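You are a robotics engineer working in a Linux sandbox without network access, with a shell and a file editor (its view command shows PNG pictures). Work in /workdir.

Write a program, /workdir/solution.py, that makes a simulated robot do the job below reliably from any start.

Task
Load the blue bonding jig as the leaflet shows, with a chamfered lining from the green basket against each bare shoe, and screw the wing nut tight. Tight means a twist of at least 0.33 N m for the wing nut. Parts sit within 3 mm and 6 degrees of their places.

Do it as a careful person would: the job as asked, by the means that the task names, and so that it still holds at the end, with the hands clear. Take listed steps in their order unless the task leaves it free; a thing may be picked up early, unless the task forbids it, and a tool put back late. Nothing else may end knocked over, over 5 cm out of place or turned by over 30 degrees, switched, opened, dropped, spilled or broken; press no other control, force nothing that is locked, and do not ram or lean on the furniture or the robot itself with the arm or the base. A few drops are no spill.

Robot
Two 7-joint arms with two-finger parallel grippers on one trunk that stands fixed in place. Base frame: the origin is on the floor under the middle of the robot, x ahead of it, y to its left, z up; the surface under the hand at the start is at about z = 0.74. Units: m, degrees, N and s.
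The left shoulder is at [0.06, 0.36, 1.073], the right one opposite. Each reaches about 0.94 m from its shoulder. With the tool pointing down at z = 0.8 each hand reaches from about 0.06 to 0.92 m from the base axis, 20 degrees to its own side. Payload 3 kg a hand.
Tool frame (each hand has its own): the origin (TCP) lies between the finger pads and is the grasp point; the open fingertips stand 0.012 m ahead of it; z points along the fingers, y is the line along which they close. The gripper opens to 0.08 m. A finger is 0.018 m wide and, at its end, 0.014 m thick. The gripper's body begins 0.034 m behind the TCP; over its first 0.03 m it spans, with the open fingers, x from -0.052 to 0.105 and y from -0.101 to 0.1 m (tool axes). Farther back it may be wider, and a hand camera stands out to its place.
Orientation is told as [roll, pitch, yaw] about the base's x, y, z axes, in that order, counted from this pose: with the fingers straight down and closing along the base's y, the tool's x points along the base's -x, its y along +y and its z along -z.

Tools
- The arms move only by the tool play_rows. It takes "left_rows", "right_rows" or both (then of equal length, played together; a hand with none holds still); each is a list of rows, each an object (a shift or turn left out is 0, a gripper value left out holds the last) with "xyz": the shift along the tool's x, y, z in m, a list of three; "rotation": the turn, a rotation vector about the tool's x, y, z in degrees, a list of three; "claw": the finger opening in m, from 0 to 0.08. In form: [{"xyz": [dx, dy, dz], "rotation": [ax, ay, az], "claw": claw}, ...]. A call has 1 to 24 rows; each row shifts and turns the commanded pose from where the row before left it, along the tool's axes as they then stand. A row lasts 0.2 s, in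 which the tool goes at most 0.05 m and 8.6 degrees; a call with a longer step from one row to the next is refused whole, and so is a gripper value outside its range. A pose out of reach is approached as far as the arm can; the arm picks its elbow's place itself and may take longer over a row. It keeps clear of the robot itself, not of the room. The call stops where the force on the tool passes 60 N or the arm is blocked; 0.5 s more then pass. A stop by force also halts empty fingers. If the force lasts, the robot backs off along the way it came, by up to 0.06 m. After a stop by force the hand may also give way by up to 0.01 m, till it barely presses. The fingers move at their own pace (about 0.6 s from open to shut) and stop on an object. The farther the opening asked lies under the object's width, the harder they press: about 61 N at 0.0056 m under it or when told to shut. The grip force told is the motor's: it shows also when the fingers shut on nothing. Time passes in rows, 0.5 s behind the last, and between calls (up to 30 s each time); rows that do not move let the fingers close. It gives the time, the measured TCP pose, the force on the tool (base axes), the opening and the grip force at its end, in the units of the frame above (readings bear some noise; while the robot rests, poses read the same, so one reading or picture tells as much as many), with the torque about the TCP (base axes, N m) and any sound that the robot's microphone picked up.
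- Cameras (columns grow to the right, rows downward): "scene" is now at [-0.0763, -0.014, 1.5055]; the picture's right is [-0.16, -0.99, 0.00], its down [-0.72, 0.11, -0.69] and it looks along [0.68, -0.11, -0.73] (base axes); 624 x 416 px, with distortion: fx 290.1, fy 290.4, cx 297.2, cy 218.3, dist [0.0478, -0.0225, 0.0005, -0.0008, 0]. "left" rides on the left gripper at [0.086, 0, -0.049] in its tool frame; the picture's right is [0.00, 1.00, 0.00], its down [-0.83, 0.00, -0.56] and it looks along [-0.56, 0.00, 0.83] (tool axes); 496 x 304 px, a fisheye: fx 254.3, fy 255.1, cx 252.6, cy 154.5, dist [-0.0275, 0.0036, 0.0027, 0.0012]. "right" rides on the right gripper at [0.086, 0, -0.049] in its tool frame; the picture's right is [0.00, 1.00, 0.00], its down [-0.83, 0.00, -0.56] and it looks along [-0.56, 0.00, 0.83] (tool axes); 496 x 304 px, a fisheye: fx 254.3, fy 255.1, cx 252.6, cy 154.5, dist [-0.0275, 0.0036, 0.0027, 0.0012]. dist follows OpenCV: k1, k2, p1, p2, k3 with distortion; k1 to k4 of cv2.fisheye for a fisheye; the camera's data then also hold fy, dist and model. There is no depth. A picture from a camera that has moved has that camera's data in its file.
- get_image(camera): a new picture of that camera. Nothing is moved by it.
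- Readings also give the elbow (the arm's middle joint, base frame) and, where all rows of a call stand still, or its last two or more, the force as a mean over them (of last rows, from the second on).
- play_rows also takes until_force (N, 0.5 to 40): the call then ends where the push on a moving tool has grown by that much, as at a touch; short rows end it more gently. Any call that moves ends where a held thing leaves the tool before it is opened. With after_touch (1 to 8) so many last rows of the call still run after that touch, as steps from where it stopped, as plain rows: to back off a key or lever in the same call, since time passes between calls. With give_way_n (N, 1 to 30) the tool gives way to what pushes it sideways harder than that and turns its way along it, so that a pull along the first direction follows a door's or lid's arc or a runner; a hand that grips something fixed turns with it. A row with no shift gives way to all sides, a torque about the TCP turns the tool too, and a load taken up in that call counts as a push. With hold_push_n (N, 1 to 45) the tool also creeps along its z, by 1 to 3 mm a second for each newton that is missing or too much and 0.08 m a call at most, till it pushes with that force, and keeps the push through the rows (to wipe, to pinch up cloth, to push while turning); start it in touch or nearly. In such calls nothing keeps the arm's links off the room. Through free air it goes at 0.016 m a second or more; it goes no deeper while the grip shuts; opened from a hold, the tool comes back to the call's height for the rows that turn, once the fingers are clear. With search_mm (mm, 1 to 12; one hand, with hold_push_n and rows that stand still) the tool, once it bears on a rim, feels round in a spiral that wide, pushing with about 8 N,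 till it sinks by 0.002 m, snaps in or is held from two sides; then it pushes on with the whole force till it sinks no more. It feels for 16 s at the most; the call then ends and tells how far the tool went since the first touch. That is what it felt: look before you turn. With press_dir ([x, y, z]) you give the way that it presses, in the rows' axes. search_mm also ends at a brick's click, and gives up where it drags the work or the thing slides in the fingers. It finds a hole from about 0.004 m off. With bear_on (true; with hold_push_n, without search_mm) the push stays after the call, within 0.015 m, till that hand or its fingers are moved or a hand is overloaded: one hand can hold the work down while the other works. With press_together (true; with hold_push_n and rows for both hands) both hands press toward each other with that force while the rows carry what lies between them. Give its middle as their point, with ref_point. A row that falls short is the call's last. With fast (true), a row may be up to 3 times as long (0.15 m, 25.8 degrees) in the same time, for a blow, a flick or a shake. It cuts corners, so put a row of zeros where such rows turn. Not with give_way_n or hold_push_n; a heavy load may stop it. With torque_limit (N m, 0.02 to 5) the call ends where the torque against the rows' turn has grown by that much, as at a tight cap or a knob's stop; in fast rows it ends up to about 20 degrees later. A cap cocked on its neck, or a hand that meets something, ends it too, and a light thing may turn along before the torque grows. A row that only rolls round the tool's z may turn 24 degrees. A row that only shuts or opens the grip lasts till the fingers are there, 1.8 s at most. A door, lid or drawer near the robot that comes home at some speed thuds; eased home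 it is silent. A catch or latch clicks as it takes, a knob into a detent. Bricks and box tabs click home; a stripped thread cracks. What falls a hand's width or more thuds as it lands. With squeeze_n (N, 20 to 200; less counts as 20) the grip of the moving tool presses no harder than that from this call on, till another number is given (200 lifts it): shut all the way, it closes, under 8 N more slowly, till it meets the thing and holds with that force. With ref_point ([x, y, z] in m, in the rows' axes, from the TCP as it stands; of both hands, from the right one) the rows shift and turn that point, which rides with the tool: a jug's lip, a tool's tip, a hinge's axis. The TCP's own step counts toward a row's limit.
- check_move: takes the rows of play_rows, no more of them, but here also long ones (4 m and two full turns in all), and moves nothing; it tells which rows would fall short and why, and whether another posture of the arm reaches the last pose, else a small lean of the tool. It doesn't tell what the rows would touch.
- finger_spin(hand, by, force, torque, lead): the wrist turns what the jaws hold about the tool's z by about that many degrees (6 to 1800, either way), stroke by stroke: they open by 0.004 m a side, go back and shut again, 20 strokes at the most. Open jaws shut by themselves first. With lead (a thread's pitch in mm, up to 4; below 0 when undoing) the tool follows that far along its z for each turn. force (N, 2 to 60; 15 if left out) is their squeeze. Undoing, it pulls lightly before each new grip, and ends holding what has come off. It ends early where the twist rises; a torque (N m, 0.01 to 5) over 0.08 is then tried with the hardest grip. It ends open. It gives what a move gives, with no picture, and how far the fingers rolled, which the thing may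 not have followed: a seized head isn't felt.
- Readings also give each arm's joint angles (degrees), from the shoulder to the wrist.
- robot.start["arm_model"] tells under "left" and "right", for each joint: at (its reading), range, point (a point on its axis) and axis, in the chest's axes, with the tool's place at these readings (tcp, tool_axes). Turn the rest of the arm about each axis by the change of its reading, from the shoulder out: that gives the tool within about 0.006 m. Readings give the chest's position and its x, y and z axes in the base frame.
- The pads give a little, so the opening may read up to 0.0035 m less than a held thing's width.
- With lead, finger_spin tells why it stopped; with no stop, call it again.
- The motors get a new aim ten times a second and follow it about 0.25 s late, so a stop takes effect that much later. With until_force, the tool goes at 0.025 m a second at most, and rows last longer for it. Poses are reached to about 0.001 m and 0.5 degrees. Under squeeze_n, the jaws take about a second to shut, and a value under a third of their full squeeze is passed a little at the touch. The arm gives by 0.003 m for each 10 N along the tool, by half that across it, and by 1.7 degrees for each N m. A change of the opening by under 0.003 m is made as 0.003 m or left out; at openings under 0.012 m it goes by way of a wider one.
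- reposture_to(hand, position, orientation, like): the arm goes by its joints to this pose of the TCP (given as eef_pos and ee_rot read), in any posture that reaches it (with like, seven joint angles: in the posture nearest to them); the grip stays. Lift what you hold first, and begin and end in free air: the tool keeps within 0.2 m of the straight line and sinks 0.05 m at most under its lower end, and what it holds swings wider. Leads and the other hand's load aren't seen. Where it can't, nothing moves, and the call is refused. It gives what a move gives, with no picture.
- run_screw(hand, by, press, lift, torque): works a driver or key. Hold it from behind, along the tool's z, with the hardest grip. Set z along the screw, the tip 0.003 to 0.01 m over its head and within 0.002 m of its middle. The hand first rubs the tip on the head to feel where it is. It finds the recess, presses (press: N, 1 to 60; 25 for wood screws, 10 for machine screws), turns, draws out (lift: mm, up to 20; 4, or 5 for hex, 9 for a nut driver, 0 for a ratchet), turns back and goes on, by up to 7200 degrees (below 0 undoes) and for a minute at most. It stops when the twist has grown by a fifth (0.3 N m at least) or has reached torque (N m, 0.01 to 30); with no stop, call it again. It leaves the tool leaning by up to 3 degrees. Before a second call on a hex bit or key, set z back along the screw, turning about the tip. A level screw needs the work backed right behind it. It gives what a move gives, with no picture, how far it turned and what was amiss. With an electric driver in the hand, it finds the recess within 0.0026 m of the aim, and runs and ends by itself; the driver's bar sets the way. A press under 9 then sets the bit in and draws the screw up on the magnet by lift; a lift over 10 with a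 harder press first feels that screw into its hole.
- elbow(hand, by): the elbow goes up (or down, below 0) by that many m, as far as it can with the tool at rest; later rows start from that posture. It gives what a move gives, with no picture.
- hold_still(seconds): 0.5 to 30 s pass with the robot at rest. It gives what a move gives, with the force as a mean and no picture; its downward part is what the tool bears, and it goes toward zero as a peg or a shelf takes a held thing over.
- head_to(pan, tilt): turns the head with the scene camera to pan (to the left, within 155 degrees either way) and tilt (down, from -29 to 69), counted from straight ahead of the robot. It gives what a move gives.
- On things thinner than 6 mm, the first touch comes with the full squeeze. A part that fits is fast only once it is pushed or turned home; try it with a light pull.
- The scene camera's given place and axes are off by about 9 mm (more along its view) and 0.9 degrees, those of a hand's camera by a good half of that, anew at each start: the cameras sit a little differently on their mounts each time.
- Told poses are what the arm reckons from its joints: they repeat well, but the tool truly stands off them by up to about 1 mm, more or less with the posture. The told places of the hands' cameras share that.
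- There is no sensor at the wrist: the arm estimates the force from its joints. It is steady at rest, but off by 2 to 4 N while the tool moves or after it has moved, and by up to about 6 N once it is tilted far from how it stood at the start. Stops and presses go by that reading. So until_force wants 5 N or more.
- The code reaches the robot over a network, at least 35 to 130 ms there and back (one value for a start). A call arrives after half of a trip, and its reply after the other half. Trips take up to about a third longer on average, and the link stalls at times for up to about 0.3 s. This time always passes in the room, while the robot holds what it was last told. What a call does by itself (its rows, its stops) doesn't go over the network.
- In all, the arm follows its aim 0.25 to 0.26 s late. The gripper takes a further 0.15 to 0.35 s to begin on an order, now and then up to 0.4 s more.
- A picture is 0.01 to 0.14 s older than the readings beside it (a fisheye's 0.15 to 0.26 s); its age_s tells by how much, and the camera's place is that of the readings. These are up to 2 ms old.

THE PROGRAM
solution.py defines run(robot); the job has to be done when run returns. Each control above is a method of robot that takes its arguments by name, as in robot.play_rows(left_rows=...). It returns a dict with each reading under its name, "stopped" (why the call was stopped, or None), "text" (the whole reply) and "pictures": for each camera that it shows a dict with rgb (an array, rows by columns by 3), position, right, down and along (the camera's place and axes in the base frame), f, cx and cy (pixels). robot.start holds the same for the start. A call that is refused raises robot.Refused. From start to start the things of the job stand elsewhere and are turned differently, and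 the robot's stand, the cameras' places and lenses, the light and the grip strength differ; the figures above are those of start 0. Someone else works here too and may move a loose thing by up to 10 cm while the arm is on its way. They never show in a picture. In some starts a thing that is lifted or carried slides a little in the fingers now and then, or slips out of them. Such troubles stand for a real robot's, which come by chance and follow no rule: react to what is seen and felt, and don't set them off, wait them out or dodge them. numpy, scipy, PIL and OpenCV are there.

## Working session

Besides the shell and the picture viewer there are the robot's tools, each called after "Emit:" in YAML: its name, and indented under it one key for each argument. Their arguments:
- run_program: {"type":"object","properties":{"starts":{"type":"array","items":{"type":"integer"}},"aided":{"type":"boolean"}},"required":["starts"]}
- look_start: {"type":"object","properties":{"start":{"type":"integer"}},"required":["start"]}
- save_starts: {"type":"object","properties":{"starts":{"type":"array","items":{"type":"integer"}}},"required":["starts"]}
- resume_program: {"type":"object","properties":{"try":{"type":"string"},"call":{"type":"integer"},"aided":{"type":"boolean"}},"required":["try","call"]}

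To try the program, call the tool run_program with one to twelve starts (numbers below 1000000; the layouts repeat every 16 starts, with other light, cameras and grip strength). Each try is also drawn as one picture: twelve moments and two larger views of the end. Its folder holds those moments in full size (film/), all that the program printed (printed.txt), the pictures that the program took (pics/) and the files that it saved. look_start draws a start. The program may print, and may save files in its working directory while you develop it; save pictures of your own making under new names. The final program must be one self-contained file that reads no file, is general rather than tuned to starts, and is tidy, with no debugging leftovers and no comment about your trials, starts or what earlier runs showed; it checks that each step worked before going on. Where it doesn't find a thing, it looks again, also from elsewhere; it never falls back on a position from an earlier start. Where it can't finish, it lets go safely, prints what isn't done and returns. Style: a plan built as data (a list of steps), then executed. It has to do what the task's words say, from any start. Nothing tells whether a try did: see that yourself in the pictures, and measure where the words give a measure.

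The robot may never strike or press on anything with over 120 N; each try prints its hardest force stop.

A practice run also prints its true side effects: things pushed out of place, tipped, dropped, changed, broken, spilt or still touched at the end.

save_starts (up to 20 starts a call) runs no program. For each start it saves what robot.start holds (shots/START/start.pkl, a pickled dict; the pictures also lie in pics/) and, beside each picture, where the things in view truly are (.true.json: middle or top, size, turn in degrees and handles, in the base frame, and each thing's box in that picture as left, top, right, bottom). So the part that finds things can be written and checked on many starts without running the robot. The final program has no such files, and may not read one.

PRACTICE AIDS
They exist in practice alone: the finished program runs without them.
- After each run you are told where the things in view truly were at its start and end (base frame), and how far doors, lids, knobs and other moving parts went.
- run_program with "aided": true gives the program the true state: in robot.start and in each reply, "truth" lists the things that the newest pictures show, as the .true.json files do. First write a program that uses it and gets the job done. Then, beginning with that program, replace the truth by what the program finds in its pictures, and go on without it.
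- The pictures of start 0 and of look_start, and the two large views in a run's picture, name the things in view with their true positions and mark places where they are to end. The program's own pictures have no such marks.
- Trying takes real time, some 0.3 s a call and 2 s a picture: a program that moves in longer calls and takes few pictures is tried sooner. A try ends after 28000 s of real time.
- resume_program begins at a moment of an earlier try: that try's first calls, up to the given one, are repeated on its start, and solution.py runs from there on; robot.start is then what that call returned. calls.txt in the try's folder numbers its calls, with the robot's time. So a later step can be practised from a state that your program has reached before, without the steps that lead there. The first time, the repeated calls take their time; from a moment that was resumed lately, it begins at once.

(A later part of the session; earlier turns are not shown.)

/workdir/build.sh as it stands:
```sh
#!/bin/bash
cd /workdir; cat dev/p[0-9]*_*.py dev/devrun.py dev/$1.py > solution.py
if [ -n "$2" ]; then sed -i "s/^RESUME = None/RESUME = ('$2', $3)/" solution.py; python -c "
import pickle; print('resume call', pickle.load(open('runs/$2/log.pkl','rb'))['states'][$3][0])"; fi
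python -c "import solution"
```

```bash
cd /workdir/dev && ls && cat build.sh && wc -l p*.py && cat p1_geom.py p2_models.py
```

```text
base.py
c1.py
c2.py
c3.py
c4.py
c5.py
c6.py
c7.py
c8.py
data.py
devrun.py
dv.py
io_.py
m1.py
m2.py
m3.py
m4.py
m5.py
m6.py
mont.py
p1_geom.py
p2_models.py
p3_vision.py
p4_find.py
p5_hand.py
p6_kinds.py
p7_bench.py
p8_job.py
shapefit.py
t1.py
t2.py
t3.pycat: build.sh: No such file or directory
```

```bash
cd /workdir/dev && cat p3_vision.py p4_find.py
```

```text
# ---------------------------------------------------------------- pictures

class View:
    """A picture with its camera; mount corrects the camera's told pose."""

    def __init__(self, picture, mount=np.eye(4)):
        self.rgb = np.asarray(picture["rgb"], np.float32)
        axes = np.array([picture[k] for k in ("right", "down", "along")], float).T
        self.told = shift(*picture["position"])
        self.told[:3, :3] = Rotation.from_matrix(axes).as_matrix()
        self.pose = self.told @ mount
        self.focal = np.array([picture["f"], picture.get("fy", picture["f"])], float)
        self.centre = np.array([picture["cx"], picture["cy"]], float)
        self.dist = np.array(picture.get("dist", np.zeros(5)), float)
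        self.fisheye = picture.get("model") == "fisheye"
        self.usable = np.ones(self.rgb.shape[:2], np.uint8)
        self.usable[:3] = self.usable[-3:] = self.usable[:, :3] = self.usable[:, -3:] = 0
        if self.fisheye:
            rows, cols = np.indices(self.usable.shape)
            self.usable[np.hypot(cols - self.centre[0], rows - self.centre[1]) > 0.95 * self.focal[0]] = 0
        self.fingers, self.fields = [], {}

    def pixels(self, points):
        """Where points given in the camera's frame show in the picture."""
        x, y, z = np.moveaxis(points, -1, 0)
        if self.fisheye:
            off = np.hypot(x, y) + 1e-12
            angle = np.arctan2(off, z)
            scale = angle * np.polyval([*self.dist[3::-1], 1], angle ** 2) / off
            flat = np.stack([x * scale, y * scale], -1)
        else:
            k1, k2, p1, p2, k3 = self.dist
            x, y = x / np.maximum(z, 1e-6), y / np.maximum(z, 1e-6)
            r2 = np.minimum(x * x + y * y, 2.0)
            scale = np.polyval([k3, k2, k1, 1], r2)
            flat = np.stack([x * scale + 2 * p1 * x * y + p2 * (r2 + 2 * x * x),
                             y * scale + 2 * p2 * x * y + p1 * (r2 + 2 * y * y)], -1)
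        return np.clip(flat * self.focal + self.centre, -9999, 9999)

    def project(self, points):
        return self.pixels(carry(inv(self.pose), points))

    def sample(self, pixels, image=None, method=cv2.INTER_CUBIC):
        image = self.rgb if image is None else image
        grid = pixels.astype(np.float32).reshape(len(pixels), -1, 2)
        return cv2.remap(image, grid, None, method).reshape(pixels.shape[:-1] + image.shape[2:])

    def shows(self, pixels):
        return self.sample(pixels, self.usable, cv2.INTER_NEAREST) > 0

    def shows_well(self, point):
        """Whether a point is near and in the middle part of the picture, clear of the fingers."""
        across, down = self.project(point[None])[0] - self.centre
        return abs(across) < 170 and -115 < down < 55 and np.linalg.norm(point - self.pose[:3, 3]) < 0.35


SIGHT_STEPS = np.r_[np.arange(0.6, 8, 0.6), np.arange(8, 110, 1.5)] * MM


def in_sight(points, eye, bodies):
    """Which points no body (shape, pose) hides from the eye."""
    clear = np.ones(len(points), bool)
    for shape, pose in bodies:
        starts = carry(inv(pose), points)
        rays = carry(inv(pose), eye) - starts
        rays = rays / np.linalg.norm(rays, axis=1)[:, None] + 1e-12
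        planes = (shape.box[:, None] - starts) / rays
        entry, leave = np.maximum(planes.min(0).max(1), 0), planes.max(0).min(1)
        test = clear & (entry < leave)
        path = starts[test, None] + rays[test, None] * (entry[test, None] + SIGHT_STEPS)[..., None]
        clear[test] = ~shape.holds(path).any(1)
    return clear


class Match:
    """The edges that a shape should show in a view, each paired with the edge found nearest to it."""
    PITCH = 0.5

    def __init__(self, view, camera, shape, pose, others, reach):
        self.view = view
        to_camera = inv(camera) @ pose
        points, tangents, curve = shape.edges(inv(to_camera)[:3, 3])
        pixels = view.pixels(carry(to_camera, points))
        keep = view.shows(pixels)
        keep[keep] = in_sight(carry(pose, points[keep]), camera[:3, 3], [(shape, pose), *others])
        self.points, self.tangents, self.curve, pixels = points[keep], tangents[keep], curve[keep], pixels[keep]
        self.count = len(pixels)
        if self.count < 5:
            self.normals, self.targets = np.zeros((self.count, 2)), pixels
            self.weights = self.strength = self.offsets = np.zeros(self.count)
            return
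        run = view.pixels(carry(to_camera, self.points + self.tangents * EDGE_STEP * MM)) - pixels
        length = np.linalg.norm(run, axis=1) + 1e-9
        self.normals = np.c_[-run[:, 1], run[:, 0]] / length[:, None]
        self.offsets, self.strength = self.search(pixels, reach)
        self.targets = pixels + self.normals * self.offsets[:, None]
        self.weights = np.clip((self.strength - 1.5) / 6, 0, 1) * np.sqrt(np.minimum(length, 2.0) / 2)
        self.weights *= np.where(self.crowded(pixels), 0.25, 1.0)

    def search(self, pixels, reach):
        """Across each edge point: the offset and strength of the best change of colour."""
        steps = np.arange(-reach - 1.5, reach + 1.6, self.PITCH)
        probes = pixels[:, None] + self.normals[:, None] * steps[:, None]
        profiles = self.view.sample(probes)
        breaks = np.flatnonzero((np.diff(self.curve) != 0) | (np.linalg.norm(np.diff(pixels, axis=0), axis=1) > 6))
        profiles = np.vstack([uniform_filter1d(p, 5, 0, mode="nearest") for p in np.split(profiles, breaks + 1)])
        change = np.linalg.norm(profiles[:, 4:] + profiles[:, 3:-1] - profiles[:, 1:-3] - profiles[:, :-4], axis=2) / 3
        steps = steps[3:-3]
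        left, mid, right = change[:, :-2], change[:, 1:-1], change[:, 2:]
        peaks = np.where((mid >= left) & (mid >= right) & self.view.shows(probes[:, 3:-3]), mid, 0)
        best = np.arange(len(pixels)), np.argmax(np.minimum(peaks, 25) * np.exp(-(steps / reach) ** 2), 1)
        fine = 0.5 * (left[best] - right[best]) / np.minimum(left[best] - 2 * mid[best] + right[best], -1e-6)
        return steps[best[1]] + np.clip(fine, -1, 1) * self.PITCH, peaks[best]

    def crowded(self, pixels):
        """Edge points that have another edge running close beside them."""
        a, b = cKDTree(pixels).query_pairs(2.5, output_type="ndarray").T
        beside = (self.curve[a] != self.curve[b]) & (np.abs(np.sum(self.normals[a] * self.normals[b], 1)) > 0.7)
        flags = np.zeros(len(pixels), bool)
        flags[a[beside]] = flags[b[beside]] = True
        return flags

    def errors(self, camera, pose):
        pixels = self.view.pixels(carry(inv(camera) @ pose, self.points))
        return np.sum((pixels - self.targets) * self.normals, 1)

    def support(self):
        """The share of the expected edge points that the picture bears out."""
        return float(np.mean((np.abs(self.offsets) < 1.0) & (self.strength > 3.5))) if self.count >= 5 else 0.0


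def fit_edges(sightings, spread, reaches):
    """Find the unknowns x (0 expected, spread each) that lay the models' edges on the pictures'.

    sightings(x) lists (view, camera pose, shape, pose, other bodies). Returns x and the last matches.
    """
    spread = np.array(spread, float)
    x = np.zeros(len(spread))
    for reach in reaches:
        matches = [Match(*sighting, reach) for sighting in sightings(x)]
        for _ in range(3):
            errors = lambda y: np.concatenate([m.errors(s[1], s[3]) for m, s in zip(matches, sightings(y))])
            now = errors(x)
            slopes = np.stack([errors(x + 0.01 * step) - now for step in np.eye(len(x))], 1) / 0.01
            weights = np.concatenate([m.weights for m in matches]) ** 2 / (1 + (now / (0.3 * reach)) ** 2) ** 2
            normal = slopes.T @ (slopes * weights[:, None]) + np.diag(spread ** -2)
            x = x - np.linalg.solve(normal, slopes.T @ (weights * now) + x / spread ** 2)
    return x, [Match(*sighting, 2.0) for sighting in sightings(x)]


def edge_field(rgb, blur, faint=2.5):
    """Per pixel the edge's doubled direction as a vector: long at a clear edge, short at a faint one."""
    smooth = cv2.GaussianBlur(rgb, (0, 0), 0.8)
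    gx, gy = (cv2.Sobel(smooth, cv2.CV_32F, *order, scale=0.125) for order in ((1, 0), (0, 1)))
    field = np.dstack([(gx * gx - gy * gy).sum(2), 2 * (gx * gy).sum(2)])
    return cv2.GaussianBlur(field / ((gx * gx + gy * gy).sum(2) + faint ** 2)[..., None], (0, 0), blur)


def doubled_normal(run):
    """The doubled direction, as in edge_field, of edges that run along these picture vectors."""
    angle = 2 * np.arctan2(run[..., 0], -run[..., 1])
    return np.stack([np.cos(angle), np.sin(angle)], -1)


def best_shift(view, shape, poses, shifts, others=(), blur=1.5):
    """Try each pose at each shift (base frame); return the best score and pose."""
    if blur not in view.fields:
        view.fields[blur] = edge_field(view.rgb, blur) * view.usable[..., None]
    eye, best = view.pose[:3, 3], (-1.0, poses[0])
    for pose in poses:
        points, tangents, _ = shape.edges(carry(inv(pose), eye))
        points, tangents = carry(pose, points[::2]), tangents[::2] @ pose[:3, :3].T
        keep = in_sight(points, eye, [(shape, pose), *others]) & view.shows(view.project(points))
        keep = np.flatnonzero(keep)[::1 + keep.sum() // 200]
        if len(keep) < 8:
            continue
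        wanted = doubled_normal(view.project(points[keep] + tangents[keep] * MM) - view.project(points[keep]))
        found = view.sample(view.project(points[keep] + shifts[:, None]), view.fields[blur], cv2.INTER_LINEAR)
        scores = np.einsum("spk,pk->s", found, wanted) / len(keep)
        if scores.max() > best[0]:
            best = float(scores.max()), shift(*shifts[scores.argmax()]) @ pose
    return best


def grid(*spans, step=1.0):
    """All shifts (m) within these spans (mm) along x, y and z."""
    return np.array(list(itertools.product(*(np.arange(-s, s + step / 2, step) for s in spans)))) * MM


# ---------------------------------------------------------------- finding things

class Map:
    """A square of cells on the table, rows along the base's y and columns along its x."""

    def __init__(self, centre, half, cell):
        self.cell = cell
        steps = np.arange(-round(half / cell), round(half / cell) + 1) * cell
        self.xy = np.stack(np.meshgrid(centre[0] + steps, centre[1] + steps), -1)

    def picture(self, view, height):
        """The view laid on a level plane, and where it shows that plane."""
        pixels = view.project(np.dstack([self.xy, np.full(self.xy.shape[:2], height)]))
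        return view.sample(pixels, method=cv2.INTER_LINEAR), view.shows(pixels)

    def place(self, col_row):
        return self.xy[0, 0] + np.asarray(col_row, float) * self.cell


def tints(rgb, grey):
    """Brightness, yellowness (blue below 0) and redness (green below 0) against a grey, as logarithms."""
    r, g, b = np.moveaxis(np.log((np.maximum(rgb, 0) + 4) / (grey + 4)), -1, 0)
    return np.stack([(r + g + b) / 3, (r + g) / 2 - b, r - g], -1)


def tinted_map(view, area, height):
    image, shown = area.picture(view, height)
    image = cv2.GaussianBlur(image, (0, 0), 1.2)
    return tints(image, np.median(image[shown], 0) if shown.any() else 1.0) * shown[..., None]


def find_blue_plate(view, area, height):
    """The pose of the largest filled square of blue (its heading modulo 90 degrees), or None."""
    light, yellow, red = np.moveaxis(tinted_map(view, area, height), -1, 0)
    blue = np.clip(-yellow - red / 2 - np.abs(red) / 2, -0.1, 0.45).astype(np.float32)
    size = round(1.6 * PLATE * MM / area.cell)
    filled = cv2.blur(blue, (size, size))
    row, col = np.unravel_index(filled.argmax(), filled.shape)
    if filled[row, col] < 0.1:
        return None
    mask = cv2.morphologyEx((blue > 0.55 * filled[row, col]).astype(np.uint8), cv2.MORPH_OPEN, np.ones((3, 3)))
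    mask[np.linalg.norm(area.xy - area.xy[row, col], axis=2) > 0.13] = 0
    mask = cv2.morphologyEx(mask, cv2.MORPH_CLOSE, np.ones((size // 6, size // 6)))
    outlines = cv2.findContours(mask, cv2.RETR_EXTERNAL, cv2.CHAIN_APPROX_NONE)[0]
    if not outlines:
        return None
    middle, sides, angle = cv2.minAreaRect(max(outlines, key=cv2.contourArea))
    if not all(0.12 < side * area.cell < 0.18 for side in sides):
        return None
    return shift(*area.place(middle), height) @ turn(z=wrap(angle, 90))


def find_boards(view, area, table, beyond):
    """Clouds of points for the white boards that lean back behind the work."""
    light, yellow, red = np.moveaxis(tinted_map(view, area, table), -1, 0)
    white = ((light > 0.5) & (np.abs(yellow) < 0.25) & (np.abs(red) < 0.17)).astype(np.uint8)
    white = cv2.morphologyEx(white, cv2.MORPH_OPEN, np.ones((7, 7)))
    white = cv2.morphologyEx(white, cv2.MORPH_CLOSE, np.ones((19, 19)))
    foot, clouds = view.pose[:2, 3], []
    for outline in cv2.findContours(white, cv2.RETR_EXTERNAL, cv2.CHAIN_APPROX_SIMPLE)[0]:
        hull = area.place(cv2.approxPolyDP(cv2.convexHull(outline), 3, True)[:, 0]) - foot
        if cv2.contourArea(outline) * area.cell ** 2 < 0.012 or np.linalg.norm(hull, axis=1).min() < beyond:
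            continue
        bearings = np.arctan2(hull[:, 1], hull[:, 0])
        front = np.argmax(bearings - np.roll(bearings, -1))
        start, end = hull[front] + foot, hull[(front + 1) % len(hull)] + foot
        length = np.linalg.norm(end - start)
        run = (end - start) / length
        back = np.array([-run[1], run[0]])
        clouds.append([[*(start + s * run + 0.42 * h * back), table + h]
                       for s in np.arange(-0.08, length + 0.08, 0.012) for h in np.arange(0, 0.28, 0.012)])
    return [np.array(cloud) for cloud in clouds]


def scan(view, area, shape, tint, rest, height, yaws, count):
    """The poses at which the shape's outline from above, and its tint against the ground, best fit the view."""
    eye = carry(rest, shape.middle) + 10 * UP
    points, tangents, _ = shape.edges(carry(inv(rest), eye))
    points, tangents = carry(rest, points), tangents @ rest[:3, :3].T
    keep = in_sight(points, eye, [(shape, rest)]) & (np.abs(tangents[:, 2]) < 0.9)
    points, tangents = points[keep], tangents[keep]
    flat = cKDTree(points[:, :2]).query_ball_point(points[:, :2], 0.7 * MM)
    keep = np.array([points[near, 2].max() < z + MM for near, z in zip(flat, points[:, 2])])
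    points, tangents = points[keep], tangents[keep]
    across = 2 * MM * np.cross(UP, tangents) / np.linalg.norm(tangents[:, :2], axis=1)[:, None]
    below = lambda p: 1.0 * ~in_sight(p * [1, 1, 0] - MM * UP, eye, [(shape, rest)])
    inward = below(points + across) - below(points - across)
    middle = np.r_[eye[:2], 0]
    points = points - middle
    reach = int((np.linalg.norm(points[:, :2], axis=1).max() + 2 * MM) / area.cell) + 2
    layers = np.round((points[:, 2].max() - points[:, 2]) / (7 * MM))

    def correlate(image, places, weights):
        cols, rows = np.round(places[:, :2] / area.cell).astype(int).T + reach
        kernel = np.zeros((2 * reach + 1, 2 * reach + 1), np.float32)
        np.add.at(kernel, (rows, cols), weights)
        return cv2.filter2D(image.astype(np.float32), -1, kernel, borderType=cv2.BORDER_REPLICATE)

    outline, colour = np.zeros((2, len(yaws)) + area.xy.shape[:2], np.float32)
    for layer in np.unique(layers):
        these = layers == layer
        image, shown = area.picture(view, height + points[these, 2].mean())
        field = edge_field(image, 1.0) * cv2.erode(shown.astype(np.uint8), np.ones((7, 7)))[..., None]
        tinted = tints(image, 100.0) @ tint * shown
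        for i, yaw in enumerate(yaws):
            at, side = carry(turn(z=yaw), points[these]), carry(turn(z=yaw), across[these])
            wanted = doubled_normal(carry(turn(z=yaw), tangents[these]))
            outline[i] += sum(correlate(field[..., k], at, wanted[:, k]) for k in (0, 1)) / len(points)
            colour[i] += correlate(tinted, np.r_[at + side, at - side],
                                   np.r_[inward[these], -inward[these]]) / np.abs(inward).sum()
    scores = outline + np.minimum(colour, 1.0)
    best, found = scores.max(0), []
    for _ in range(count):
        at = np.unravel_index(best.argmax(), best.shape)
        found.append(shift(*area.xy[at], height) @ turn(z=yaws[scores[:, at[0], at[1]].argmax()]) @ shift(*-middle) @ rest)
        best[np.linalg.norm(area.xy - area.xy[at], axis=2) < 0.028] = -9
    return found


def colours(view, shape, pose, others):
    """The tints of a thing in a view, and those of the ground close round it."""
    eye, cloud = view.pose[:3, 3], carry(pose, shape.cloud)
    floor = cloud[:, 2].min() - MM
    shadow = (eye + (cloud - eye) * ((floor - eye[2]) / (cloud[:, 2:] - eye[2])))[:, :2]
    low, high = shadow.min(0) - 6 * MM, shadow.max(0) + 6 * MM
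    points = np.stack(np.meshgrid(*np.linspace(low, high, 45).T, floor), -1).reshape(-1, 3)
    points = points[view.shows(view.project(points)) & in_sight(points, eye, view.fingers)]
    covered = ~in_sight(points, eye, [(shape, pose)])
    if min(covered.sum(), (~covered).sum()) < 10:
        return np.zeros((2, 3))
    seen = tints(view.sample(view.project(points)), 100.0)
    return np.array([np.median(seen[covered], 0), np.median(seen[~covered], 0)])


def about(point, motion):
    """A motion given in the base's axes, made about a point."""
    return shift(*point) @ motion @ shift(*-np.asarray(point))


def refine(view, shape, pose, others, spread, reaches=(3, 2, 1.5)):
    """Fit one thing in one view; spread is its freedom in the base's axes. Returns its pose and the match."""
    middle = carry(pose, shape.middle)
    moved = lambda x: about(middle, nudge(x)) @ pose
    x, (match,) = fit_edges(lambda x: [(view, view.pose, shape, moved(x), [*others, *view.fingers])], spread, reaches)
    return moved(x), match


def spot_jig(view, guess, others, quarters):
    """The support for the jig's pose as one view has it, and that pose."""
    found = []
    for quarter in quarters:
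        poses = [guess @ shift(z=z * MM) @ turn(z=quarter + a) for z in (-8, 0, 8) for a in (-3, 0, 3)]
        pose = best_shift(view, JIG, poses, grid(24, 24, 0, step=2), others + view.fingers, blur=2)[1]
        pose, match = refine(view, JIG, pose, others, [10, 10, 10, 2, 2, 3], (6, 4, 3, 2))
        found.append((match.support(), pose))
    return max(found, key=lambda f: f[0])


def calibrate(views, spotted):
    """From the jig spotted in several views and from the fingers: the camera's mount and the jig's pose."""
    seen = [inv(view.pose) @ pose for view, pose in zip(views, spotted)]

    def solve(anchor):
        gaps = lambda x: np.r_[anchor(nudge(x[:6])), np.ravel([
            as_six(inv(spotted[0] @ nudge(x[6:])) @ view.told @ nudge(x[:6]) @ pose) * [1, 1, 1, 2, 2, 2]
            for view, pose in zip(views, seen)])]
        x = least_squares(gaps, np.zeros(12), loss="soft_l1", f_scale=0.5).x
        return nudge(x[:6]), spotted[0] @ nudge(x[6:])

    rough = solve(lambda mount: as_six(mount) / [20, 20, 30, 4, 4, 4])[0]
    x = fit_edges(lambda x: [(view, view.told @ rough, FINGER, view.tool @ nudge(x) @ inv(view.tool) @ finger, [])
                             for view in views for _, finger in view.fingers], [1, 1, 2, 0.4, 0.4, 1], (8, 6, 4, 3, 2, 1.5))[0]
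    camera = inv(views[0].tool) @ views[0].told
    return solve(lambda mount: as_six(camera @ mount @ inv(camera @ rough) @ nudge(x)) * [4, 4, 4, 1.5, 1.5, 4])
```

```bash
cd /workdir/dev && cat p5_hand.py p6_kinds.py
```

```text
# ---------------------------------------------------------------- the hands

DOWN = turn(y=180)
FINGERTIP, OPEN = 12.0, 80.0
FINGER_BOXES = np.array([[(-9, 0, -4), (9, 14, 12)], [(-10, 6, -13), (10, 21, -4)], [(-10.5, 11, -36), (10.5, 26, -13)]])
BODY_BOXES = np.array([[(-19, -102, -116), (19, 102, -34)], [(-31, -80, -105), (31, 80, -70)],
                       [(-53, -18, -82), (-28, 18, -44)], [(72, -14, -84), (110, 14, -49)],
                       [(25, -6, -98), (80, 6, -68)], [(-50, -50, -280), (50, 90, -105)]])
STRIDE, LOADED_STRIDE, NEAR_STRIDE, CREEP, SWING = 40.0, 25.0, 10.0, 1.7, 8.0
TOUCH = 8.0


class Trouble(Exception):
    """An attempt that has to be given up and made anew."""


def tool_pose(point, yaw, pitch=0.0, roll=0.0):
    return shift(*point) @ turn(z=yaw) @ turn(y=pitch) @ turn(x=roll) @ DOWN


def raised(pose, by):
    return shift(z=by * MM) @ pose


def yaw_and_tilt(pose):
    """A tool's orientation as a heading and a tilt (rotation vector) from pointing down at that heading."""
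    level = pose @ DOWN
    yaw = np.degrees(np.arctan2(level[1, 0] - level[0, 1], level[0, 0] + level[1, 1]))
    return yaw, as_six(turn(z=-yaw) @ level)[3:]


def hand_boxes(opening, narrowest=None):
    """Boxes (tool frame) round the hand, with the room that its fingers sweep between two openings."""
    finger = FINGER_BOXES + np.array([[0, opening if narrowest is None else narrowest, 0], [0, opening, 0]]) / 2
    return np.concatenate([finger, np.sort(finger * [1, -1, 1], 1), BODY_BOXES]) * MM


def lowest(pose, boxes):
    """The height of the boxes' lowest corner."""
    return pose[2, 3] + (boxes * pose[2, :3]).min(1).sum(1).min()


def gap(pose, boxes, points):
    """The least distance (mm, 40 at most) from the points to the boxes."""
    points = carry(inv(pose), points)
    points = points[np.all((points > boxes.min((0, 1)) - 0.04) & (points < boxes.max((0, 1)) + 0.04), 1)]
    beyond = np.maximum(np.maximum(boxes[:, :1] - points, points - boxes[:, 1:]), 0)
    return np.sqrt(np.einsum("bpk,bpk->bp", beyond, beyond).min(initial=0.04 ** 2)) / MM


def crowding(pose, boxes, clouds):
    """How close the boxes come to the clouds (points, margin); infinite inside a margin."""
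    cost = 0.0
    for points, margin in clouds:
        spare = gap(pose, boxes, points) / margin - 1
        if spare < 0:
            return np.inf
        cost += 2 * np.exp(-1.5 * spare)
    return cost


def cheapest(options, extra):
    """Of the options (cost, item) the one that costs least together with extra(item); (inf, None) if none does."""
    best = np.inf, None
    for cost, item in sorted(options, key=lambda option: option[0]):
        if cost >= best[0]:
            break
        cost += extra(item)
        if cost < best[0]:
            best = cost, item
    return best


class Hand:
    """One arm: its readings, the pose it was last told to take (aim), its camera and its moves."""

    def __init__(self, robot, side):
        self.robot, self.side, self.sign = robot, side, 1 if side == "left" else -1
        start = robot.start
        self.shoulder = np.add(start["chest position"], start["arm_model"][side]["point"][1])
        self.read(start)
        self.aim = self.pose
        self.camera = inv(self.pose) @ View(start["pictures"][side]).told
        self.mount, self.calibrated = np.eye(4), False
        self.park = tool_pose((0.30, 0.66 * self.sign, 1.08), 50 * self.sign)

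    def read(self, reply):
        roll, pitch, yaw = reply[self.side + "_ee_rot"]
        self.pose = tool_pose(reply[self.side + "_eef_pos"], yaw, pitch, roll)
        self.opening = reply[self.side + "_grip_width"] / MM
        self.force = np.array(reply[self.side + "_ft_force"])
        self.moment = np.array(reply[self.side + "_moment"])

    def stretch(self, pose):
        """The distance from the shoulder to the wrist."""
        axis = pose[:3, 2]
        flange = pose[:3, 3] - 0.207 * axis - self.shoulder
        return np.hypot(flange @ axis, np.linalg.norm(flange - (flange @ axis) * axis) - 0.088)

    def bearing(self, point):
        return np.degrees(np.arctan2(point[1] - self.shoulder[1], point[0] - self.shoulder[0]))

    def twist(self, pose):
        """The tool's heading against the arm's, counted from the middle of the wrist's range."""
        return wrap(yaw_and_tilt(pose)[0] - self.bearing(pose[:3, 3] - 0.207 * pose[:3, 2]) + 55 * self.sign)

    def strain(self, pose, slack=0.0):
        """How awkward a pose is for this arm; infinite out of its reach."""
        stretch, twist = self.stretch(pose), abs(self.twist(pose))
        if not 0.225 - slack * MM < stretch < 0.708 + slack * MM or twist > 170 + slack:
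            return np.inf
        return 50 * max(stretch - 0.66, 0.28 - stretch, 0) + 0.15 * max(twist - 145, 0) + 0.004 * twist

    def path(self, start, goal, stride):
        """The poses, one a row, from start to goal; the heading goes round the way that the wrist allows."""
        (yaw, tilt), (end_yaw, end_tilt) = yaw_and_tilt(start), yaw_and_tilt(goal)
        swing, way = wrap(end_yaw - yaw), goal[:3, 3] - start[:3, 3]
        if abs(swing) > 10 or np.linalg.norm(way[:2]) > 0.05:
            free = self.twist(goal) - self.twist(start) + self.bearing(goal[:3, 3]) - self.bearing(start[:3, 3])
            swing += 360 * round((free - swing) / 360)
        count = int(max(np.linalg.norm(way) / (stride * MM), (abs(swing) + np.linalg.norm(end_tilt - tilt)) / SWING)) + 1
        return [shift(*(start[:3, 3] + part * way)) @ turn(z=yaw + part * swing)
                @ turn(*(tilt + part * (end_tilt - tilt))) @ DOWN for part in np.arange(1, count + 1) / count]

    def play(self, poses, opening=None, **options):
        """Play the poses as rows; returns why they were stopped, or None."""
        for first in range(0, len(poses), 24):
            rows = []
            for pose in poses[first:first + 24]:
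                step, self.aim = as_six(inv(self.aim) @ pose), pose
                rows.append({"xyz": (step[:3] * MM).tolist(), "rotation": step[3:].tolist()})
                if opening is not None:
                    rows[-1]["claw"] = float(np.clip(opening, 0, OPEN) * MM)
            reply = self.robot.play_rows(**{self.side + "_rows": rows}, **options)
            self.read(reply)
            if reply["stopped"]:
                self.aim = self.pose
                return reply["stopped"]
        off = as_six(inv(self.aim) @ self.pose)
        if np.linalg.norm(off[:3]) > 8 or np.linalg.norm(off[3:]) > 4:
            self.aim = self.pose
            return "the arm fell short"
        return None

    def move(self, *goals, stride=STRIDE, opening=None):
        """Go through free air by straight lines, coming to rest at each goal."""
        poses = [self.aim]
        for goal in goals:
            if np.abs(as_six(inv(poses[-1]) @ goal)).max() > 0.05:
                poses += self.path(poses[-1], goal, stride) + [goal]
        stopped = self.play(poses[1:] or poses, opening)
        if stopped:
            raise Trouble(f"the {self.side} arm was held up: {stopped}")

    def trim(self, goal, within=0.35):
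        """Go to a goal close by, and take up what the arm's dead band leaves."""
        for gain in (1.0, 0.8, 0.8):
            off = as_six(inv(self.pose) @ goal)
            if np.hypot(*off[:2]) < within and abs(off[2]) < 2 * within and np.abs(off[3:]).max() < 1.2 * within:
                return
            self.move(self.aim @ nudge(gain * off), stride=NEAR_STRIDE)

    def lower(self, by, until=TOUCH):
        """Creep straight down; returns how much of the way (mm) is left where something was touched."""
        end = self.pose[2, 3] - by * MM
        stopped = self.play(self.path(self.aim, raised(self.aim, -by), CREEP), until_force=until)
        return (self.pose[2, 3] - end) / MM if stopped else 0.0

    def grip(self, opening, **options):
        self.play([self.aim], opening, **options)

    def look(self):
        view = View(self.robot.get_image(camera=self.side)["pictures"][self.side], self.mount)
        view.tool = view.told @ inv(self.camera)
        view.fingers = [(FINGER, view.tool @ turn(z=side) @ shift(y=self.opening * MM / 2)) for side in (0, 180)]
        return view

    def looking_at(self, target, distance, yaw, pitch):
        """The tool's pose with the target straight before its camera."""
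        pose = tool_pose((0, 0, 0), yaw, pitch)
        return shift(*(target - carry(pose @ self.camera @ self.mount, (0, 0, distance)))) @ pose


# ---------------------------------------------------------------- the parts and the plan

@dataclass(eq=False)
class Kind:
    """A sort of part: how it looks, how it is gripped and how it is let go (mm, degrees)."""
    name: str
    shape: Shape
    period: float                   # it looks the same after this turn; 0 if it is round
    hues: tuple                     # the ranges of its yellowness and redness
    tint: tuple                     # weights of the tints in which it stands out from the ground
    grips: tuple = ()               # the fingertips' place on it and the tool's heading there
    width: float = 0.0              # the opening with the part between the pads
    opening: float = OPEN           # the opening before the grip
    entry: float = 0.0              # the height over its seat at which it can first touch the jig
    fall: float = 0.0               # the greatest height over its seat at which it may be let go
    pitches: tuple = (0, 8, -8, 16, -16, 24, 32)
    rolls: tuple = (0,)
    floors: tuple = (0,)            # the heights over the table at which it is looked for

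    def spins(self):
        return np.arange(0, 360, self.period or 15)

    def gripping(self, grip, pitch, roll=0):
        """The tool's pose in the part's frame; the fingertips' lowest corner stays near the grip's height."""
        x, y, z, yaw = grip
        z += 6 * abs(np.sin(np.radians(pitch)))
        return tool_pose(np.array([x, y, z]) * MM, yaw, pitch, roll) @ shift(z=-FINGERTIP * MM)


@dataclass(eq=False)
class Part:
    kind: Kind
    pose: np.ndarray
    quality: float = 0.0

    @property
    def middle(self):
        return carry(self.pose, self.kind.shape.middle)

    @property
    def body(self):
        return self.kind.shape, self.pose


GREY, ORANGE, BRASS = ((-0.2, 0.28), (-0.2, 0.17)), ((0.2, 0.9), (0.0, 0.45)), ((0.38, 1.7), (-0.08, 0.4))
SHOES = Kind("shoe", SHOE, 360, GREY, (0.2, 0, 0), ((30.3, 0, 10.5, 0), (30.3, 0, 10.5, 180)),
             width=76.0, entry=16.1, fall=9.5)
RINGS = Kind("clamp ring", RING, 0, GREY, (-0.4, 0, 0), ((0, 57.6, 7, 0), (0, 57.6, 7, 180)),
             width=6.3, opening=24, entry=19.5, fall=17)
LININGS = Kind("lining", LINING, 360, ORANGE, (0, 0.6, 1.4), ((51.7, 0, 12, 90), (51.7, 0, 12, 270)),
               width=4.9, opening=22, entry=19.5, fall=11.5, pitches=(0, 6, 12, 18, -6), floors=(3,),
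               rolls=(0, 5, -5, 10, -10, 14, -14, 18, -18, 23, -23))
CONES = Kind("spreader cone", CONE, 0, GREY, (0, 0, 0), ((0, 0, 18.5, 0),), width=29.8, opening=44, entry=44.2, fall=20)
WASHERS = Kind("washer", WASHER, 0, GREY, (-0.2, -0.3, 0), ((0, 0, -2.5, 0), (0, 0, 1.2, 0)),
               width=29.8, opening=44, entry=18.2, fall=9, floors=(12, 0))
NUTS = Kind("wing nut", NUT, 180, BRASS, (0, 1.2, 0), ((0, 0, 8, 90),), width=48.6, opening=62, entry=14.2, fall=0)
BASKETS = Kind("basket", BASKET, 180, ((-9, 9), (-9, 9)), (0, 0, 0))

CONE_SEAT, WASHER_SEAT, NUT_SEAT = 7.0, 33.0, 37.0
ROUND_THE_JIG = tuple(turn(z=station) for station in STATIONS)

PLAN = (
    [("load", SHOES, ROUND_THE_JIG, "put a shoe on its pins")] * 3
    + [("load", RINGS, [shift()], "lay the clamp ring round the shoes")]
    + [("load", LININGS, ROUND_THE_JIG, "stand a lining between a shoe and the ring")] * 3
    + [("load", CONES, [shift(z=CONE_SEAT * MM)], "put the spreader cone on the stud"),
       ("load", WASHERS, [shift(z=WASHER_SEAT * MM)], "put the washer on the cone"),
       ("screw", NUTS, [shift(z=NUT_SEAT * MM)], "screw the wing nut tight")])
```

```bash
cd /workdir/dev && cat p7_bench.py
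```

```text
# ---------------------------------------------------------------- what is known of the bench

TABLE_GUESS, BASKET_FLOOR, GOOD = 0.74, 3.0, 1.25
BASKET_WALLS = MM * np.vstack(
    [np.c_[wall, np.full(len(wall), z)] for z in (10, 25, 40, 55, 66, 76)
     for wall in [np.vstack(rounded(116 + z * 0.32, 70 + z * 0.3, 25))[::7]]]
    + [np.c_[rim, np.full(len(rim), z)] for z in (66, 76) for rim in [np.vstack(rounded(147, 100, 28))[::7]]])


def level(pose):
    return shift(*pose[:3, 3]) @ turn(z=heading(pose))


def misfit(kind, pose, wanted):
    """How far a part is from a pose: the distance of its middle (mm) and the angle (degrees) that matters."""
    off = inv(wanted) @ pose
    angle = np.hypot(lean(off), wrap(heading(off), kind.period) if kind.period else 0)
    return np.linalg.norm(carry(off, kind.shape.middle) - kind.shape.middle) / MM, angle


class Bench:
    """The jig, the table, the parts on both, and the other things that the hands must keep off."""

    def __init__(self):
        self.jig, self.table, self.basket, self.rest = None, TABLE_GUESS, None, None
        self.boards, self.loose, self.placed, self.vacated = [], [], [], []

    def set_jig(self, pose):
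        self.jig, self.table = level(pose), pose[2, 3] - (PLATE_THICK + 0.4) * MM

    def bodies(self, without=None):
        """What may hide a thing from a camera."""
        return [(JIG, self.jig)] + [part.body for part in self.placed + self.loose if part is not without]

    def clouds(self, without=None, margin=0.0):
        """What a hand must keep off, each with its margin; the jig with its load comes last."""
        clouds = [(board, 12.0) for board in self.boards]
        if self.basket:
            clouds.append((carry(self.basket.pose, BASKET_WALLS), 4.0))
        if self.rest is not None:
            clouds.append((carry(self.rest, REST.cloud), 0.7))
        clouds += [(carry(p.pose, p.kind.shape.cloud), 1.5) for p in self.loose if p is not without]
        work = [carry(self.jig, JIG.cloud)] + [carry(p.pose, p.kind.shape.cloud) for p in self.placed if p is not without]
        return [(points, max(least, margin)) for points, least in clouds + [(np.vstack(work), 0.7)]]

    def in_basket(self, point):
        return bool(self.basket) and bool(np.all(np.abs(carry(inv(self.basket.pose), point)[:2]) < [0.125, 0.08]))

    def judge(self, view, kind, pose, match, others):
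        """The part at a fitted pose with the quality of its fit, which is 0 if too little shows or its hue is wrong."""
        thing, ground = colours(view, kind.shape, pose, others)
        outline = best_shift(view, kind.shape, [pose], np.zeros((1, 3)), [*others, *view.fingers], 1.0)[0]
        standing_out = np.dot(kind.tint, thing - ground)
        right_hue = all(low < hue < high for hue, (low, high) in zip(thing[1:], kind.hues))
        if match.count < 0.35 * len(kind.shape.points) or not right_hue or (kind.hues != GREY and standing_out < 0.25 * any(kind.tint)):
            return Part(kind, pose)
        return Part(kind, pose, match.support() + outline + 0.5 * np.clip(standing_out, 0, 1))

    def examine(self, view, kind, guess, span, others):
        """Fit a resting part within span (mm) of a guess."""
        middle = carry(guess, kind.shape.middle)
        turns = (0, -6, 6, -12, 12) if kind.period and kind is not BASKETS else (0,)
        pose = best_shift(view, kind.shape, [about(middle, turn(z=a)) @ guess for a in turns],
                          grid(span, span, 0, step=span / 8), [*others, *view.fingers], 1.0)[1]
        pose, match = refine(view, kind.shape, pose, others, [3, 3, 0.4, 0.01, 0.01, 4 if kind.period else 0.01])
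        return self.judge(view, kind, pose, match, others)

    def notice(self, view, kind):
        """Add the parts of this kind that a view shows lying about."""
        centre = view.pose[:3, 3] + view.pose[:3, 2] * (self.table - view.pose[2, 3]) / view.pose[2, 2]
        area = Map(centre, 0.27, 0.004 if kind is BASKETS else 0.0015)
        yaws = np.arange(0, kind.period, {LININGS: 7.5, SHOES: 7.5, BASKETS: 3}.get(kind, 15)) if kind.period else [0]
        found = []
        for floor in kind.floors:
            for guess in scan(view, area, kind.shape, kind.tint, np.eye(4), self.table + floor * MM, yaws,
                              {LININGS: 6, SHOES: 5, BASKETS: 1}.get(kind, 3)):
                if kind is LININGS and not self.in_basket(carry(guess, kind.shape.middle)):
                    guess = raised(guess, -floor)
                found.append(self.examine(view, kind, guess, 12, []))
        for part in sorted(found, key=lambda p: -p.quality):
            if part.quality > GOOD and np.linalg.norm(part.middle - view.pose[:3, 3]) < 0.42:
                self.add(part)
                if kind is WASHERS and part in self.loose:
                    self.see_rest(view, part)

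    def add(self, part):
        """Keep a sighting, unless a better one or the loaded jig has its place."""
        if part.kind is BASKETS:
            self.basket = part
            return
        apart = lambda other: np.linalg.norm((other.middle - part.middle)[:2])
        rivals = [other for other in self.loose if apart(other) < 0.022]
        rank = lambda p: p.quality + (p.kind is CONES)
        if np.linalg.norm((part.middle - self.jig[:3, 3])[:2]) > 0.065 and all(rank(o) < rank(part) for o in rivals):
            self.loose = [other for other in self.loose if other not in rivals] + [part]

    def see_rest(self, view, washer):
        """Fit the rest under a washer; without one, the washer lies on the table."""
        others = [washer.body]
        poses = [shift(*washer.pose[:2, 3], self.table) @ turn(z=yaw) for yaw in range(0, 180, 6)]
        pose = best_shift(view, REST, poses, grid(4, 4, 0, step=2), others + view.fingers)[1]
        pose, match = refine(view, REST, pose, others, [2, 2, 0.4, 0.01, 0.01, 3])
        if match.support() > 0.55:
            self.rest = pose

    def jig_in(self, view, others):
        """The jig as this view has it, which takes up the arm's error at this pose."""
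        others = [part.body for part in self.placed + self.loose] + others
        pose, match = refine(view, JIG, self.jig, others, [1.0, 1.0, 0.5, 0.15, 0.15, 0.3], (4, 3, 2, 1.5))
        return pose if match.count > 150 and match.support() > 0.45 else self.jig

    def known(self, kind):
        if kind is BASKETS:
            return [self.basket] if self.basket.quality else []
        return [part for part in self.loose if part.kind is kind]

    def forget(self, kind):
        self.loose = [part for part in self.loose if part.kind is not kind]

    def take(self, part):
        self.loose.remove(part)
        if abs(part.pose[2, 3] - self.table) < 2 * MM:
            self.vacated.append(np.r_[part.middle[:2], self.table])

    def behind_boards(self, point):
        return any(cKDTree(board[:, :2]).query(point[:2])[0] < 0.02 or
                   np.cross(board[-1] - board[0], point - board[0])[2] > 0 for board in
                   (b[b[:, 2] < self.table + MM] for b in self.boards))

    def free_seats(self, kind, seats):
        seats = [self.jig @ seat for seat in seats]
        return [seat for seat in seats if all(misfit(kind, p.pose, seat)[0] > 15 for p in self.placed if p.kind is kind)]

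    def free_spots(self, kind):
        """Places that parts were taken from, with room for a part of this kind; those near the jig first."""
        taken = cKDTree(np.vstack([points for points, _ in self.clouds()])[:, :2])
        radius = np.linalg.norm((kind.shape.points - kind.shape.middle)[:, :2], axis=1).max()
        spots = [spot for spot in self.vacated if taken.query(spot[:2])[0] > radius + 0.008]
        return sorted(spots, key=lambda spot: np.linalg.norm(spot - self.jig[:3, 3]))

    def look_again(self, view, part):
        """Bring a part's pose up to date; if it is gone, forget it and note what the view shows in its stead."""
        kind = part.kind
        seen = self.examine(view, kind, part.pose, 10, self.bodies(without=part))
        print("DBG again", kind.name, round(seen.quality, 2), as_six(inv(part.pose) @ seen.pose))
        if seen.quality > GOOD:
            part.pose, part.quality = seen.pose, seen.quality
            if kind is WASHERS:
                self.see_rest(view, part)
            return True
        self.loose.remove(part)
        self.notice(view, kind)
        return False

    def look_closely(self, view, part):
        pose, match = refine(view, part.kind.shape, part.pose, self.bodies(without=part),
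                             [1, 1, 0.3, 0.01, 0.01, 1 if part.kind.period else 0.01])
        print("DBG close", round(match.support(), 2), match.count, as_six(inv(part.pose) @ pose))
        if match.support() > 0.5:
            part.pose = pose
        return match.support() > 0.5

    def held_in(self, view, kind, held):
        """The pose of a part in the fingers, which it may have slid or turned in."""
        shape, tool = kind.shape, view.tool
        pad = tool @ shift(z=8 * MM)
        slid = lambda x, pose: pad @ nudge(x) @ inv(pad) @ pose
        poses = [slid([0, 0, 0, 0, angle, 0], tool @ held) for angle in (0, -5, 5, -10, 10, -18, 18)]
        shifts = grid(5, 1, 5) @ tool[:3, :3].T
        fits = []
        for start in (tool @ held, best_shift(view, shape, poses, shifts, view.fingers, 1.0)[1]):
            x, (match,) = fit_edges(lambda x: [(view, view.pose, shape, slid(x, start), view.fingers)],
                                    [1.0, 0.4, 0.7, 1.5, 2.0, 1.5], (4, 3, 2, 1.5))
            fits.append((match.support() + 0.06 * (not fits), slid(x, start)))
            print("DBG held", round(match.support(), 2), match.count, as_six(inv(pad) @ slid(x, start) @ inv(tool @ held) @ pad))
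        support, pose = max(fits, key=lambda fit: fit[0])
        if support < 0.45:
            raise Trouble(f"the {kind.name} is not seen in the fingers")
        return inv(tool) @ pose

    def seated_in(self, view, kind, seat):
        """The part near a seat as a view shows it, and how far it is from that seat."""
        others = self.bodies()
        error = level(self.jig_in(view, [(kind.shape, seat)])) @ inv(self.jig)
        view.pose = inv(error) @ view.pose
        fits = []
        for start in (seat, best_shift(view, kind.shape, [seat], grid(4, 4, 6) + 5 * MM * UP, others + view.fingers, 1.0)[1]):
            pose, match = refine(view, kind.shape, start, others, [1.5, 1.5, 1.5, 2, 2, 2 if kind.period else 0.01], (4, 3, 2, 1.5))
            fits.append(Part(kind, pose, match.support()))
        part = max(fits, key=lambda fit: fit.quality + 0.03 * (fit is fits[0]))
        return part, misfit(kind, part.pose, seat)
```

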